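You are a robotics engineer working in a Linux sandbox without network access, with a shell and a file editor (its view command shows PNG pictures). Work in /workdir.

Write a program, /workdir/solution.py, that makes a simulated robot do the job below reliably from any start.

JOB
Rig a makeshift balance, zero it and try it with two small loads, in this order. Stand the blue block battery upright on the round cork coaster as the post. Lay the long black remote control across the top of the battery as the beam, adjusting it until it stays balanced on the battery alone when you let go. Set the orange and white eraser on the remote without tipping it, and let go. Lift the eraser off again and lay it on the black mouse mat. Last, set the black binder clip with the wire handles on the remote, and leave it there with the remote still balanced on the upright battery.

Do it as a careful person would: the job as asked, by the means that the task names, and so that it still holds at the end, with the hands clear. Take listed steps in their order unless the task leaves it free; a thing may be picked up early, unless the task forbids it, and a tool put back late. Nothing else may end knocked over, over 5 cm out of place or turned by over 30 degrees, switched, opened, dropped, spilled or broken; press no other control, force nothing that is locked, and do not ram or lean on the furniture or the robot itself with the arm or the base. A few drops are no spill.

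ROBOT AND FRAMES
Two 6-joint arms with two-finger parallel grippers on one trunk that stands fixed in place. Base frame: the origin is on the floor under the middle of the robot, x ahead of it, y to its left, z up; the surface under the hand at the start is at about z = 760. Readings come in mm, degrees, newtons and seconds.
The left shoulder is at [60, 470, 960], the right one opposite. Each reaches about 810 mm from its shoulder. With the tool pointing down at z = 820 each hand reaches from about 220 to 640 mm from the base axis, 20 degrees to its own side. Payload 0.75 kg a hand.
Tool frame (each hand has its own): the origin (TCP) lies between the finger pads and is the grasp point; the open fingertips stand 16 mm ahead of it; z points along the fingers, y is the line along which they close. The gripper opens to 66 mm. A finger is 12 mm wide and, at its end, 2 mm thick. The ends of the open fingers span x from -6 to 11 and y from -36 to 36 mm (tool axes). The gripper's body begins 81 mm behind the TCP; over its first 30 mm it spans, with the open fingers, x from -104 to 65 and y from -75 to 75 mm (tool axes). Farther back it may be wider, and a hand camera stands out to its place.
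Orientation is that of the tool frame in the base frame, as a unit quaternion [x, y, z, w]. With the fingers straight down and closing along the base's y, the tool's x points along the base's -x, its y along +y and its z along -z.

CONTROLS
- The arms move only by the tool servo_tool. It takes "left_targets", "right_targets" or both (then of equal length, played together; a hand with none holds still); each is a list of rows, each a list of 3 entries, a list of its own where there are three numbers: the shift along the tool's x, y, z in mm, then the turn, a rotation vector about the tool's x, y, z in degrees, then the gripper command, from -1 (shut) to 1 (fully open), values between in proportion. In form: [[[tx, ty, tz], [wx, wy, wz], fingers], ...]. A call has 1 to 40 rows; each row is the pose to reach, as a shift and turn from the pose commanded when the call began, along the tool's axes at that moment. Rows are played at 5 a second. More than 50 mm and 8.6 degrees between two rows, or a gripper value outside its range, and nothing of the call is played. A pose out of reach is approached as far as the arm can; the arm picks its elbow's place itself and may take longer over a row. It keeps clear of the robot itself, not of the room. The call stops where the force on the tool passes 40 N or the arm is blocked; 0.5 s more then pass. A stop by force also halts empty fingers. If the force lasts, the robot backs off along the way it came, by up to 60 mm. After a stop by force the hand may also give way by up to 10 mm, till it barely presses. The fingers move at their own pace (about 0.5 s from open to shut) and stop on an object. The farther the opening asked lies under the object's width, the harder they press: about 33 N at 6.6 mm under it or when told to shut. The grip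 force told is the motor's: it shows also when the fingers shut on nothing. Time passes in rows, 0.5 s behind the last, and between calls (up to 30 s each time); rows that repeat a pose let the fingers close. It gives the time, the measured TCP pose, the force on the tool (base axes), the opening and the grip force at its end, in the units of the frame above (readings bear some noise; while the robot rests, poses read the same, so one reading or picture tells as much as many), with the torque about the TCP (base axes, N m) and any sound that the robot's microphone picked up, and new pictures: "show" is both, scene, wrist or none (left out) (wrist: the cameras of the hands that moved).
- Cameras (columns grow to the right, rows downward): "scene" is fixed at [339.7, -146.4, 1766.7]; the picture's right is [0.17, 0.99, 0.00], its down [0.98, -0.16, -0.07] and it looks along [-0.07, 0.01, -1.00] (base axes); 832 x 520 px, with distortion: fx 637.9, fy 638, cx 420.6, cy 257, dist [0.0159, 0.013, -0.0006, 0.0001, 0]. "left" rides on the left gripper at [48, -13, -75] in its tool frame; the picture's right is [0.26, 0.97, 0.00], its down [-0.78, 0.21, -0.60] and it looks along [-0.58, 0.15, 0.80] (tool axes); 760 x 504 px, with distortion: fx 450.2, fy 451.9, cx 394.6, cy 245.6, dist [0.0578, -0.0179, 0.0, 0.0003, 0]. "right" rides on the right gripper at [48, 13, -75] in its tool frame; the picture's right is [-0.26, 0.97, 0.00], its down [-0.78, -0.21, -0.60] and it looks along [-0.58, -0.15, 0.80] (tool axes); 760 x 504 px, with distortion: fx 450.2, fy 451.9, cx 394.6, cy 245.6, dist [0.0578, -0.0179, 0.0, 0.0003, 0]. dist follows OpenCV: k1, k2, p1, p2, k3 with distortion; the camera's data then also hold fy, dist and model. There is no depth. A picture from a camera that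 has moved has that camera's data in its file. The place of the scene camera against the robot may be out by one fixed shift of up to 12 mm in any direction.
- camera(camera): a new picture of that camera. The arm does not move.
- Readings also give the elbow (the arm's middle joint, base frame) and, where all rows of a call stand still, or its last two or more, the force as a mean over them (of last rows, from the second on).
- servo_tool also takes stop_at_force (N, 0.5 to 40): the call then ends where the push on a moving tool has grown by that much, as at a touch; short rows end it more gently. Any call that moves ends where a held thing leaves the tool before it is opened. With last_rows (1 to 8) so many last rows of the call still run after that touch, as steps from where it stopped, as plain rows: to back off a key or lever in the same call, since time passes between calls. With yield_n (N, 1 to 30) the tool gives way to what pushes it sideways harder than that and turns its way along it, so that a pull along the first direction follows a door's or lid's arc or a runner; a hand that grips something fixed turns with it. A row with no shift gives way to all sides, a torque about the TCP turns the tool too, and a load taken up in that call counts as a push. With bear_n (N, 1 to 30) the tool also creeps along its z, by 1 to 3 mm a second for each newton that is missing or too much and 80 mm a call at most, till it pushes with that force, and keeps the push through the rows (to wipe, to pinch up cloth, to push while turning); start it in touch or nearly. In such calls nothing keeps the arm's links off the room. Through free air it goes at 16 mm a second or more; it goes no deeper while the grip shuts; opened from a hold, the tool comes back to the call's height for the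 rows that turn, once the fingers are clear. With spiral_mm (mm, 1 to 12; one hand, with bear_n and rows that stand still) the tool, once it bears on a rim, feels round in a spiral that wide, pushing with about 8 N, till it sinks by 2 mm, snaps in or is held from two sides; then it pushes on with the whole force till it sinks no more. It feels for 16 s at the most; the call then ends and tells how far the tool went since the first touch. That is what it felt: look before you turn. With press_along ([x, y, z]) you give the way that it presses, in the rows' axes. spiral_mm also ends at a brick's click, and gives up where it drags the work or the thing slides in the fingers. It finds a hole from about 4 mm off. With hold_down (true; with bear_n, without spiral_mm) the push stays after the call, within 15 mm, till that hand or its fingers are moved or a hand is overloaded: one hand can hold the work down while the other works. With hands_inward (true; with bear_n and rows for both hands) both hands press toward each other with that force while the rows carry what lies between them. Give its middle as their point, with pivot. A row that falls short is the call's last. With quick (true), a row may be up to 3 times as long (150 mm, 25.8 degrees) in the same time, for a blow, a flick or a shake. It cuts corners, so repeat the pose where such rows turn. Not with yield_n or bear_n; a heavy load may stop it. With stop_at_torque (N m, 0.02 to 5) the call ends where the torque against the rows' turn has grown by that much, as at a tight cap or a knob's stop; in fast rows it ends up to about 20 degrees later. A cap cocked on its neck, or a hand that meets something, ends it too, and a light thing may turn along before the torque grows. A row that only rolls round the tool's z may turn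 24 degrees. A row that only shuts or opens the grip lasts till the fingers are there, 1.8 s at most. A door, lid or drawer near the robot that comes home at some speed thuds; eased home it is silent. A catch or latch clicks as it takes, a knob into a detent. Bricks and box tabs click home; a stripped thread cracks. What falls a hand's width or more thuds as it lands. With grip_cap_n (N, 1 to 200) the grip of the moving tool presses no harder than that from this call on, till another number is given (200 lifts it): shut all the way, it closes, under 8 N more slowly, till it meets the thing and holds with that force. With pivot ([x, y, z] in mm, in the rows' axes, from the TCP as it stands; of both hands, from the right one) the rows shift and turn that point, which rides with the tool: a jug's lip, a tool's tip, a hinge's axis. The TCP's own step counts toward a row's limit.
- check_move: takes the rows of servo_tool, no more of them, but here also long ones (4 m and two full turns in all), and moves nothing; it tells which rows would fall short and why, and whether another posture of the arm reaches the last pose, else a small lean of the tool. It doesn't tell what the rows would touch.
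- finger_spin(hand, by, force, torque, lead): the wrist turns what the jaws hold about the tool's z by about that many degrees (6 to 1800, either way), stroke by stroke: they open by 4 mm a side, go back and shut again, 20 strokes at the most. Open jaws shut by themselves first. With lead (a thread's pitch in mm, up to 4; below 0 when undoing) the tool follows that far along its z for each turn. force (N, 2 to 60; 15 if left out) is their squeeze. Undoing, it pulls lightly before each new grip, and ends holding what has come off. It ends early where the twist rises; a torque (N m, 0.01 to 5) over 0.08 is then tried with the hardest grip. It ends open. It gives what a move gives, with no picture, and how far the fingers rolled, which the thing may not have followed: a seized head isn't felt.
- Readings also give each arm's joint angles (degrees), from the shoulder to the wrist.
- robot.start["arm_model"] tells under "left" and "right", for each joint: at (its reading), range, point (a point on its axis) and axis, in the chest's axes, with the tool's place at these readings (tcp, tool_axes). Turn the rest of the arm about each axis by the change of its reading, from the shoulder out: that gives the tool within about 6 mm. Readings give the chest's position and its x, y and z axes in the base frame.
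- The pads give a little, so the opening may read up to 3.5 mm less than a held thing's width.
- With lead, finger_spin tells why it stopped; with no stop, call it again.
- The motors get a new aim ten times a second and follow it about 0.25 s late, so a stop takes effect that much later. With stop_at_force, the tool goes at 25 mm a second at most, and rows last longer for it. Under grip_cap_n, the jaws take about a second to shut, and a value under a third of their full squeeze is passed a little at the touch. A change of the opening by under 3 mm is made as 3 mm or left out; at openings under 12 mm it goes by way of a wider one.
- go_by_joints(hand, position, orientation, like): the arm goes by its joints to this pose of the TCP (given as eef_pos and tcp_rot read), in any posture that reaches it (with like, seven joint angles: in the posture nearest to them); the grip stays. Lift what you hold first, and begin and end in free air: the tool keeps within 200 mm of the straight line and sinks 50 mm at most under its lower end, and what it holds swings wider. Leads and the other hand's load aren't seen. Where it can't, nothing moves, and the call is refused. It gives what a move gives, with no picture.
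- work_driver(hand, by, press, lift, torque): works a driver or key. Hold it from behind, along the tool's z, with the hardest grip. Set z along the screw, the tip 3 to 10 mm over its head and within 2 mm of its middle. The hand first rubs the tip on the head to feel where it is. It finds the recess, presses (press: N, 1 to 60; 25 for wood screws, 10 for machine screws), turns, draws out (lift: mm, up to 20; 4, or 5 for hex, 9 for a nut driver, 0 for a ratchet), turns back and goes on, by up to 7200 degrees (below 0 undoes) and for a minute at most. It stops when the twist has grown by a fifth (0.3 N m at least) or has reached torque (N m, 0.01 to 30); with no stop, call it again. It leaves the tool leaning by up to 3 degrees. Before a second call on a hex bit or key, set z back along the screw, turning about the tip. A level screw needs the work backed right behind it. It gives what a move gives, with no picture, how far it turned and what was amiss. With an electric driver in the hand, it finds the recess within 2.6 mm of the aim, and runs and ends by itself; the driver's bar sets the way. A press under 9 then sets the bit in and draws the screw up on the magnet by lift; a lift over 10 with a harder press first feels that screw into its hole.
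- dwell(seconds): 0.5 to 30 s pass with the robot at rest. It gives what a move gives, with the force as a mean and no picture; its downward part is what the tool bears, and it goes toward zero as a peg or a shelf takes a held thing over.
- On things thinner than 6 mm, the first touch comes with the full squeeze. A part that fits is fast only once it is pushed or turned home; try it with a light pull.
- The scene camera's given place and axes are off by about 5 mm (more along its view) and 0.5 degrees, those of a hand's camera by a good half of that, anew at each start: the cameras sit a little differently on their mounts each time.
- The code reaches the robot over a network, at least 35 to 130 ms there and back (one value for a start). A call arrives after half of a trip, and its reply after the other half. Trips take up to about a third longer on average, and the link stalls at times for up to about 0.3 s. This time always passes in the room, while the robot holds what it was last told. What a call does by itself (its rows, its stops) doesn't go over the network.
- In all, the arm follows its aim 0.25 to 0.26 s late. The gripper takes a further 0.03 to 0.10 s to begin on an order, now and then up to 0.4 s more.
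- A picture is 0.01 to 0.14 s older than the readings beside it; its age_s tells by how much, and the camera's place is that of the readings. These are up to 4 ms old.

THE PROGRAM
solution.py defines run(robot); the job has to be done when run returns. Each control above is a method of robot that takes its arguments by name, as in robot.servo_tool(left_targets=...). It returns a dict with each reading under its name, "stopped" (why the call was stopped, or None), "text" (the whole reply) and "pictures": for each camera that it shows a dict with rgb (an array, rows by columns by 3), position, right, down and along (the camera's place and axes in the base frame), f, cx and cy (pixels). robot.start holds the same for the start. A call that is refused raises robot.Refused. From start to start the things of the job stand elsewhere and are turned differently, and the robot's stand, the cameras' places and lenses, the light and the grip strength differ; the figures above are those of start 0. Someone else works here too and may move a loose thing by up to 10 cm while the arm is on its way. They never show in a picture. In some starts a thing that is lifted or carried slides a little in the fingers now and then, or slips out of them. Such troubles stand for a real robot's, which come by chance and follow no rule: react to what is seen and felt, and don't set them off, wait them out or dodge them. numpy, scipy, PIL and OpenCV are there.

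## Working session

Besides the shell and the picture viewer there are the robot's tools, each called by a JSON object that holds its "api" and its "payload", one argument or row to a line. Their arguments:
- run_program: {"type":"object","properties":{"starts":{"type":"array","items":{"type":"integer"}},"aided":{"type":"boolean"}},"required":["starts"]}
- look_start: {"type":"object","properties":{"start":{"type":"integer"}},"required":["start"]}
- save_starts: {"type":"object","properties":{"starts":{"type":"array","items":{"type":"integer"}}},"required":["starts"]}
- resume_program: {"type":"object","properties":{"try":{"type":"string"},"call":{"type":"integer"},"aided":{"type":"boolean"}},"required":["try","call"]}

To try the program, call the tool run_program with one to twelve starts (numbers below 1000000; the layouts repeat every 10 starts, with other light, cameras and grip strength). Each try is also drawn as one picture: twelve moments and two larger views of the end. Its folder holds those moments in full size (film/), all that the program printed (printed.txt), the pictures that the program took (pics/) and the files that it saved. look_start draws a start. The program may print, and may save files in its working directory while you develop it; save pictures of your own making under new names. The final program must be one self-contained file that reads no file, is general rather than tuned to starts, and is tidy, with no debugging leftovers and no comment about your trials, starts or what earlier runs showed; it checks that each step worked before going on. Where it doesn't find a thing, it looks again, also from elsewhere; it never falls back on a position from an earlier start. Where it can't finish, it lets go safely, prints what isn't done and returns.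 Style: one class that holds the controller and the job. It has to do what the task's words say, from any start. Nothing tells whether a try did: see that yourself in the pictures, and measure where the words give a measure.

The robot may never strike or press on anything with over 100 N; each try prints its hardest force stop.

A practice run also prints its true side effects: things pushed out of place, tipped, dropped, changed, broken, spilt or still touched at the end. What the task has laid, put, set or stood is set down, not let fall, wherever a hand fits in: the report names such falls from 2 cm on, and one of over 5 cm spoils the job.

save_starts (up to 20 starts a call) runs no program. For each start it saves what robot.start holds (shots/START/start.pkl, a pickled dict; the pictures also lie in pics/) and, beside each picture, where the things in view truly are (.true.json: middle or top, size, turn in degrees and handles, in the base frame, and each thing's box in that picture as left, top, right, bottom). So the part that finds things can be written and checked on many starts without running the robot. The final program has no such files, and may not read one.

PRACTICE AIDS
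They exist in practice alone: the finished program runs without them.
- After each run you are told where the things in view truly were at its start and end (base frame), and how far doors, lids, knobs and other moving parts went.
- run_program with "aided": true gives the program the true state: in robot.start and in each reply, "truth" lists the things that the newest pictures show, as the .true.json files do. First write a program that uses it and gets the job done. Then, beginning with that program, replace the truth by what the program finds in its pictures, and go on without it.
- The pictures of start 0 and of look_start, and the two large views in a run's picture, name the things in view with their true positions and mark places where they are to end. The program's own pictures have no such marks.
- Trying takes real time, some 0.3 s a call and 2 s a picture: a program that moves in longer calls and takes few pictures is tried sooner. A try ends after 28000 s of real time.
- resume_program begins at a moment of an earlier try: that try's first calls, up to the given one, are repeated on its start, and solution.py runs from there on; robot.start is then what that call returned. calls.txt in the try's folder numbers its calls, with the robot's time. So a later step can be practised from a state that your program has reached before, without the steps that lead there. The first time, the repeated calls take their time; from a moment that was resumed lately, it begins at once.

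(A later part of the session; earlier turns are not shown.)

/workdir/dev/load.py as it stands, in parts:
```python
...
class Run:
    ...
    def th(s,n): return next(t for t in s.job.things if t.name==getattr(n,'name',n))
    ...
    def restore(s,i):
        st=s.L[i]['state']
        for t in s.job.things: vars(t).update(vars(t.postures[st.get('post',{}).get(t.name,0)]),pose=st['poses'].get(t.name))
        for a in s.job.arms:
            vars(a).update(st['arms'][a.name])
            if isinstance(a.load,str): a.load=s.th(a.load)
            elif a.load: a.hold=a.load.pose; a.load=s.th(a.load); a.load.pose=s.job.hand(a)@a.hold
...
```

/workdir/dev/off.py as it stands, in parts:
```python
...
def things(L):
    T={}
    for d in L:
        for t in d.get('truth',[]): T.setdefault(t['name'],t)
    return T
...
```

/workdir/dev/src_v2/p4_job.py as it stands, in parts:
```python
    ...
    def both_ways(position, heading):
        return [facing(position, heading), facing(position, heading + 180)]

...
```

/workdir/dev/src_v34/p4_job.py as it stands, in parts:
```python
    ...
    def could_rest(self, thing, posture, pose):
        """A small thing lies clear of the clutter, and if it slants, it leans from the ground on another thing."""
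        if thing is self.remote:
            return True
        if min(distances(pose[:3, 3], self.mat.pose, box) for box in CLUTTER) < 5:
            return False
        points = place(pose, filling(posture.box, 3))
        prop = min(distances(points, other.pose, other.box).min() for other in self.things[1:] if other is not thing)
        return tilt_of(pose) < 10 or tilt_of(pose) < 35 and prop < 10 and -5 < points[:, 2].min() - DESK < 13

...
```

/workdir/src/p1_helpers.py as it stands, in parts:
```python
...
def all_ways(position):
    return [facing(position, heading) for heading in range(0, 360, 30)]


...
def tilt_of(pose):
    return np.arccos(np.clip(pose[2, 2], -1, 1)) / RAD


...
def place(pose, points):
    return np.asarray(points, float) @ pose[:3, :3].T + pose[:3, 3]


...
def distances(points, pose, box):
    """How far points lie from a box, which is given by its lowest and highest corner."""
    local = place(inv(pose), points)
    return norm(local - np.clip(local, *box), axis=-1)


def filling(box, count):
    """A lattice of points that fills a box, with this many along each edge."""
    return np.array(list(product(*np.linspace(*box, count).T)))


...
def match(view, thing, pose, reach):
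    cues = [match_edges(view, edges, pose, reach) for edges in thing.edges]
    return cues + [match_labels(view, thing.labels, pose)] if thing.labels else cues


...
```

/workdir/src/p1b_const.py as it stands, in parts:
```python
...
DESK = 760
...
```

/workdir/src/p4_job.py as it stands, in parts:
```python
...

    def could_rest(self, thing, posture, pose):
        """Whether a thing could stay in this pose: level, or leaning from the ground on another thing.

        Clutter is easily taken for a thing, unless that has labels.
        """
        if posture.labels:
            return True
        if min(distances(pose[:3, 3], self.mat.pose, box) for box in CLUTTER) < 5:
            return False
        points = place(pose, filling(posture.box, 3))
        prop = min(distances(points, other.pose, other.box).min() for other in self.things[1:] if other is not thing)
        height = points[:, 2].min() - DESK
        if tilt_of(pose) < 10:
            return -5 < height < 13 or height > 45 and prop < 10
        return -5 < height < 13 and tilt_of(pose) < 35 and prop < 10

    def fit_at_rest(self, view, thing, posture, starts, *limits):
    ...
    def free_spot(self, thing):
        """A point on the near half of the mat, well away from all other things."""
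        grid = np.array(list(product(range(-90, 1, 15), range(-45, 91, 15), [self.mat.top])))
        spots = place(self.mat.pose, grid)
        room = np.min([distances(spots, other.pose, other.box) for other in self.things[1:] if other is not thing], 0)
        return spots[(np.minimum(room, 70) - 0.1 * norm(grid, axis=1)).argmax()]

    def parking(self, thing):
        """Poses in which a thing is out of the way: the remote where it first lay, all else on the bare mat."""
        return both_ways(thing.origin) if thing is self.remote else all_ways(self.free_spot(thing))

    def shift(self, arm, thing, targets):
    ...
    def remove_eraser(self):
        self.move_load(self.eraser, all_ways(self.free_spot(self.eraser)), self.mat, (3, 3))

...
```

```bash
cd /workdir; grep -v "     tight" runs/028_start150/trace.txt | uniq | cut -c1-170 | head -75
```

```text
  2   391   spot right remote control 0.34/0.45/0.46/0.55 None
  4   418   spot right remote control 0.46/0.49/0.45/0.62 None
  8   454   spot right remote control 0.24/0.55/0.27/0.90 at [366.9 -94.5 776.1] 124 tilt 26.9 | true-est [-4.7 -8.8 -1.1] yaw 0 tilt 154
 10   477   spot right remote control 0.18/0.44/0.28/0.87 at [372.9 -93.7 769.8] 124 tilt 25.3 | true-est [-2.1 -1.1  2.0] yaw -0 tilt 154
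 13   501   measure right battery 0.91 at [438.3 -58.2 768.5] 35 tilt 0.1 | true-est [ 0.1 -0.3  0.2] yaw 0 tilt 0
 16   505   spot right eraser 0.41/0.49/0.51/0.45 None
 18   527   spot right eraser 0.46/0.43/0.44/0.55 None
 22   558   spot right eraser 0.92/0.45 at [324.7 -90.6 763.2] -144 tilt 0.0 | true-est [-0.3  1.1 -0.6] yaw -0 tilt 180
 22   558 plan eraser 0.00 cost 0 lean 15 heading 36>-0 strain 0 0
 25   566   measure right eraser 0.78 at [323.8 -91.3 763.8] -144 tilt 0.1 | true-est [-1.4  1.0 -1.1] yaw -0 tilt 180
 29   573   measure right eraser 0.73 at [323.7 -91.8 763.7] -144 tilt 0.1 | true-est [-1.8  0.8 -1.0] yaw -0 tilt 180
EVENT 31 579s MOVED remote control [ 2.0  2.0  1.0] tilt 154>149 yaw 34.0>33.0 at [371.0, -93.0, 781.0]
 32   579   load eraser gap 21.40 loose 0.89 at [321.8 -95.0 769.9] -144 tilt 1.3 | true-est [-1.8  0.5 -1.2] yaw -0 tilt 179
EVENT 33 582s MOVED remote control [-12.0  -6.0 -10.0] tilt 149>180 yaw 33.0>29.0 at [359.0, -99.0, 771.0]
 36   590   load eraser gap 21.40 loose 0.88 at [ 382.3 -184.0  784.7] 180 tilt 0.6 | true-est [-3.2  0.3 -0.0] yaw 0 tilt 179
EVENT 37 593s SLID eraser [ 1.0  1.0  1.0] tilt 180>176 yaw 36.0>0.0 at [381.0, -184.0, 785.0]
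EVENT 38 595s SLID eraser [ 0.0  0.0  2.0] tilt 175>170 yaw 0.0>0.0 at [381.0, -184.0, 784.0]
EVENT 47 611s MOVED remote control [ 0.0  1.0  2.0] tilt 180>176 yaw 29.0>30.0 at [359.0, -98.0, 773.0]
EVENT 64 644s MOVED remote control [ 0.0  2.0  3.0] tilt 176>171 yaw 30.0>30.0 at [359.0, -96.0, 776.0]
EVENT 65 646s MOVED remote control [ 1.0  0.0 -4.0] tilt 171>178 yaw 30.0>31.0 at [360.0, -96.0, 772.0]
 77   657 touch 11 steps [  4.0   4.4  12.2] > [  4.1   4.1  12.2]
 78   657   load eraser gap 22.10 loose 0.54 at [ 387.6 -180.5  777.5] 180 tilt 8.0 | true-est [-0.9  0.8  0.0] yaw 0 tilt 169
EVENT 78 657s refit eraser [-1.7 -0.5  2.4 -0.3  7.1 -0.2]
EVENT 78 657s SLID eraser [-0.0 -0.0  1.0] tilt 169>169 yaw 0.0>0.0 at [382.0, -182.0, 784.0]
EVENT 79 660s SLID eraser [ 1.0 -1.0  0.0] tilt 161>175 yaw 0.0>1.0 at [371.0, -193.0, 776.0]
 80   660   load eraser gap 21.40 loose 0.85 at [ 374.7 -191.1  771.3] -179 tilt 3.7 | true-est [-2.7  1.2 -1.8] yaw -0 tilt 175
EVENT 80 660s refit eraser [ 0.2  0.1  1.7 -0.1  5.2  0.9]
EVENT 81 663s SLID eraser [ 0.0  1.0  0.0] tilt 173>179 yaw 1.0>-1.0 at [375.0, -190.0, 771.0]
EVENT 81 663s MOVED binder clip [-4.0  1.0  0.0] tilt 0>0 yaw 0.0>-9.0 at [326.0, -159.0, 771.0]
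EVENT 91 680s MOVED remote control [ 3.0  3.0 -1.0] tilt 178>180 yaw 31.0>32.0 at [363.0, -93.0, 771.0]
108   695 touch 15 steps [ 1.1  1.3  4.9] > [ 0.8  0.5  1.1]
109   695   load eraser gap 21.40 loose 0.85 at [ 382.6 -184.7  764.1] 180 tilt 0.3 | true-est [-3.0  0.7 -1.5] yaw -1 tilt 180
EVENT 110 698s MOVED remote control [ 1.0  5.0  0.0] tilt 180>180 yaw 32.0>33.0 at [364.0, -88.0, 771.0]
115   710   spot right battery 0.90/0.52/0.48 at [440.3 -56.3 768.9] 35 tilt 0.1 | true-est [ 0.8  0.7 -0.3] yaw -1 tilt 0
115   710 PROGRESS 2
117   719 plan remote control 0.00 cost 18 lean 33 heading -56>-55 strain 0 0
120   729   measure left battery 0.98 at [439.0 -54.2 768.5] 35 tilt 0.1 | true-est [ 0.6 -1.8  0.1] yaw -1 tilt 0
123   735   spot left remote control 0.15/0.88 at [368.5 -85.0 763.3] 124 tilt 0.0 | true-est [-3.1 -0.5 -1.1] yaw -1 tilt 180
123   735 plan remote control 0.00 cost 12 lean 27 heading -56>-55 strain 0 0
126   746   measure left remote control 0.90 at [368.9 -85.7 763.3] 124 tilt 0.0 | true-est [-2.3 -0.5 -1.2] yaw -1 tilt 180
145   777   measure left remote control 0.88 at [369.4 -86.2 763.2] 124 tilt 0.0 | true-est [-1.6 -0.4 -1.1] yaw -1 tilt 180
156   786 touch 11 steps [ 0.1 -0.1  4.7] > [ 1.5 -0.2  4.4]
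159   791   load remote control gap 45.60 loose 0.87 at [366.9 -81.9 768.9] 124 tilt 1.4 | true-est [-2.2 -0.6 -0.7] yaw -0 tilt 180
164   806   load remote control gap 45.60 loose 0.93 at [436.9 -53.7 831.8] 125 tilt 0.2 | true-est [-2.3 -0.5 -0.6] yaw -1 tilt 179
165   806   measure right battery 0.94 at [442.7 -56.0 768.5] 31 tilt 0.1 | true-est [-1.2  0.3  0.2] yaw 4 tilt 0
177   819 touch 9 steps [ 1.1  0.1  3.9] > [ 0.5  0.8  0.3]
178   819   load remote control gap 45.60 loose 0.84 at [440.0 -54.2 817.3] 125 tilt 0.3 | true-est [-1.8 -0.7 -0.2] yaw -1 tilt 179
179   819   measure right battery 0.99 at [444.2 -55.7 768.4] 31 tilt 0.0 | true-est [-2.6  0.8  0.2] yaw 4 tilt 1
185   838   spot right remote control 0.30/0.78 at [441.3 -55.5 817.1] 124 tilt 0.3 | true-est [-0.8  0.3  0.1] yaw -0 tilt 180
185   838 PROGRESS 3
187   848   spot right eraser 0.87/0.42 at [ 384.7 -185.7  762.7] 179 tilt 0.0 | true-est [-1.9  0.6 -0.1] yaw 0 tilt 180
187   848 plan eraser 0.00 cost 0 lean 15 heading -1>34 strain 0 0
190   858   measure right eraser 0.82 at [ 383.8 -185.6  762.7] 179 tilt 0.0 | true-est [-2.7  0.7 -0.0] yaw -0 tilt 180
196   868   measure right eraser 0.82 at [ 383.5 -185.8  762.8] 179 tilt 0.1 | true-est [-3.0  0.5 -0.1] yaw -0 tilt 180
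199   874   load eraser gap 21.40 loose 0.88 at [ 383.8 -184.7  779.6] 179 tilt 0.4 | true-est [-2.8  0.6  0.1] yaw -1 tilt 180
202   884   load eraser gap 21.40 loose 0.88 at [440.8 -55.9 854.1] -146 tilt 0.0 | true-est [-2.1 -1.7 -1.4] yaw -0 tilt 180
202   884   measure right remote control 0.70 at [440.9 -57.8 816.7] 125 tilt 0.4 | true-est [ 0.9 -1.4  0.4] yaw -1 tilt 180
220   906 touch 10 steps [ 0.3  0.8  4.0] > [ 0.1  0.9  1.0]
221   906   load eraser gap 21.40 loose 0.89 at [440.5 -57.1 835.1] -146 tilt 0.3 | true-est [-1.9 -0.9 -1.5] yaw -0 tilt 179
221   906   measure right remote control 0.50 at [441.3 -57.9 816.7] 125 tilt 0.4 | true-est [ 1.2 -1.1  0.4] yaw -1 tilt 179
226   918   spot right remote control 0.36/0.78 at [441.7 -55.9 817.0] 124 tilt 0.3 | true-est [-0.3  0.4  0.1] yaw -0 tilt 180
228   926   spot right eraser 0.97/0.51 at [440.2 -56.8 834.9] -146 tilt 0.3 | true-est [-2.0 -0.5 -1.3] yaw -0 tilt 180
228   926 PROGRESS 4
230   933   spot right eraser 0.95/0.46 at [439.8 -56.9 835.7] -146 tilt 0.2 | true-est [-2.3 -0.3 -2.0] yaw -0 tilt 180
230   933 plan eraser 0.00 cost 0 lean 15 heading 34>-0 strain 0 0
233   945   measure right eraser 0.88 at [439.3 -57.7 835.6] -146 tilt 0.2 | true-est [-3.2 -0.7 -1.9] yaw -0 tilt 180
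243   961   measure right eraser 0.89 at [439.2 -57.9 835.4] -146 tilt 0.3 | true-est [-3.4 -0.8 -1.7] yaw -0 tilt 180
246   967   load eraser gap 21.40 loose 0.87 at [439.2 -58.0 852.6] -146 tilt 0.4 | true-est [-3.5 -0.9 -1.9] yaw -0 tilt 180
249   977   load eraser gap 21.40 loose 0.88 at [ 426.5 -184.8  782.9] 180 tilt 0.3 | true-est [-3.1  0.5 -0.2] yaw 0 tilt 179
265   994 touch 11 steps [ 1.4  1.5  4.9] > [ 0.2 -0.4  0.1]
266   994   load eraser gap 21.40 loose 0.87 at [ 427.0 -186.5  763.2] 180 tilt 0.7 | true-est [-3.6 -0.1 -0.5] yaw 0 tilt 180
271  1008   spot right remote control 0.22/0.81 at [441.4 -56.3 817.3] 124 tilt 0.3 | true-est [-0.1 -0.1 -0.1] yaw -0 tilt 180
273  1017   spot right eraser 0.85/0.43 at [ 428.9 -186.2  762.8] 179 tilt 0.0 | true-est [-1.7  0.1 -0.1] yaw 1 tilt 180
273  1017 PROGRESS 5
276  1024   spot right binder clip 0.92 at [ 330.6 -171.5  762.9] 81 tilt 0.0 | true-est [-1.5 -0.9 -0.7] yaw -0 tilt 0
```

```bash
cd /workdir; python3 - <<'E'
def sub(f,a,b):
    s=open(f).read(); assert s.count(a)==1,(f,a,s.count(a)); open(f,'w').write(s.replace(a,b))
f='src/p4_job.py'
sub(f,'''    def could_rest(self''','''    def room_at(self, thing, points):
        """How far points lie from the nearest thing on the mat, other than this one."""
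        return np.min([distances(points, other.pose, other.box) for other in self.things[1:] if other is not thing], 0)

    def could_rest(self''')
sub(f,'''        prop = min(distances(points, other.pose, other.box).min() for other in self.things[1:] if other is not thing)
        height = points[:, 2].min() - DESK
        if tilt_of(pose) < 10:
            return -5 < height < 13 or height > 45 and prop < 10
        return -5 < height < 13 and tilt_of(pose) < 35 and prop < 10
''','''        height, propped = points[:, 2].min() - DESK, self.room_at(thing, points).min() < 10
        if tilt_of(pose) < 10:
            return -5 < height < 13 or height > 45 and propped
        return -5 < height < 13 and tilt_of(pose) < 35 and propped
''')
sub(f,'''        room = np.min([distances(spots, other.pose, other.box) for other in self.things[1:] if other is not thing], 0)
        return spots[(np.minimum(room, 70) - 0.1 * norm(grid, axis=1)).argmax()]
''','''        return spots[(np.minimum(self.room_at(thing, spots), 70) - 0.1 * norm(grid, axis=1)).argmax()]
''')
sub(f,'''        return both_ways(thing.origin) if thing is self.remote else all_ways(self.free_spot(thing))
''','''        if thing is self.remote:
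            return both_ways(thing.origin)
        poses = all_ways(self.free_spot(thing))
        rooms = [self.room_at(thing, place(pose, filling(thing.box, 4))).min() for pose in poses]
        return [pose for pose, room in zip(poses, rooms) if room >= min(max(rooms), 10)]
''')
sub(f,'''all_ways(self.free_spot(self.eraser)), self.mat''','''self.parking(self.eraser), self.mat''')
sub(f,'''        """How far points lie from the nearest thing on the mat, other than this one."""''','''        """How far points lie from the nearest thing that is neither this one nor the mat."""''')
E
awk 'length($0)>120{print FILENAME":"FNR": "length($0)}' src/*.py; rm -rf dev/src_v34; cp -r src dev/src_v34; dev/mk.sh
cat > dev/t_margin.py <<'E'
exec(open('/workdir/dev/load.py').read())
# how near do true finds come to the limits of could_rest?
import collections; H=collections.defaultdict(list)
for d in sorted(glob.glob('/workdir/runs/02[4-7]_*')):
    R=Run(os.path.basename(d)); j=R.job
    for l in R.trace.splitlines():
        m=re.match(r' *(\d+) +\d+ +spot (\w+) (.*?) ([0-9./]*) at .*true-est \[(.*?)\]',l)
        if not m or norm(np.array(m.group(5).split(),float)[:2])>8 or int(m.group(1))+1>=len(R.L): continue
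        R.restore(int(m.group(1))+1); th=R.th(m.group(3)); P=place(th.pose,filling(th.box,3)); h=P[:,2].min()-DESK
        H[th.name,h>30].append((h,j.room_at(th,P).min()))
for k,v in H.items(): v=np.array(v); print(k,len(v),'height',v[:,0].min().round(1),v[:,0].max().round(1),'prop',v[:,1].min().round(1),v[:,1].max().round(1))
E
python3 dev/t_margin.py
```

```text
1446 solution.py
('battery', np.False_) 64 height -0.1 9.3 prop 0.0 99.2
('coaster', np.False_) 30 height 2.4 3.3 prop 8.6 57.5
('remote control', np.False_) 40 height -0.5 8.6 prop 0.0 114.7
('remote control', np.True_) 111 height 56.0 57.6 prop 0.0 3.6
('eraser', np.False_) 93 height 2.1 3.7 prop 21.7 61.4
('eraser', np.True_) 50 height 74.0 74.9 prop 1.3 2.3
('binder clip', np.False_) 37 height 2.5 3.5 prop 24.6 46.8
('binder clip', np.True_) 24 height 69.4 71.8 prop 0.0 1.2
```

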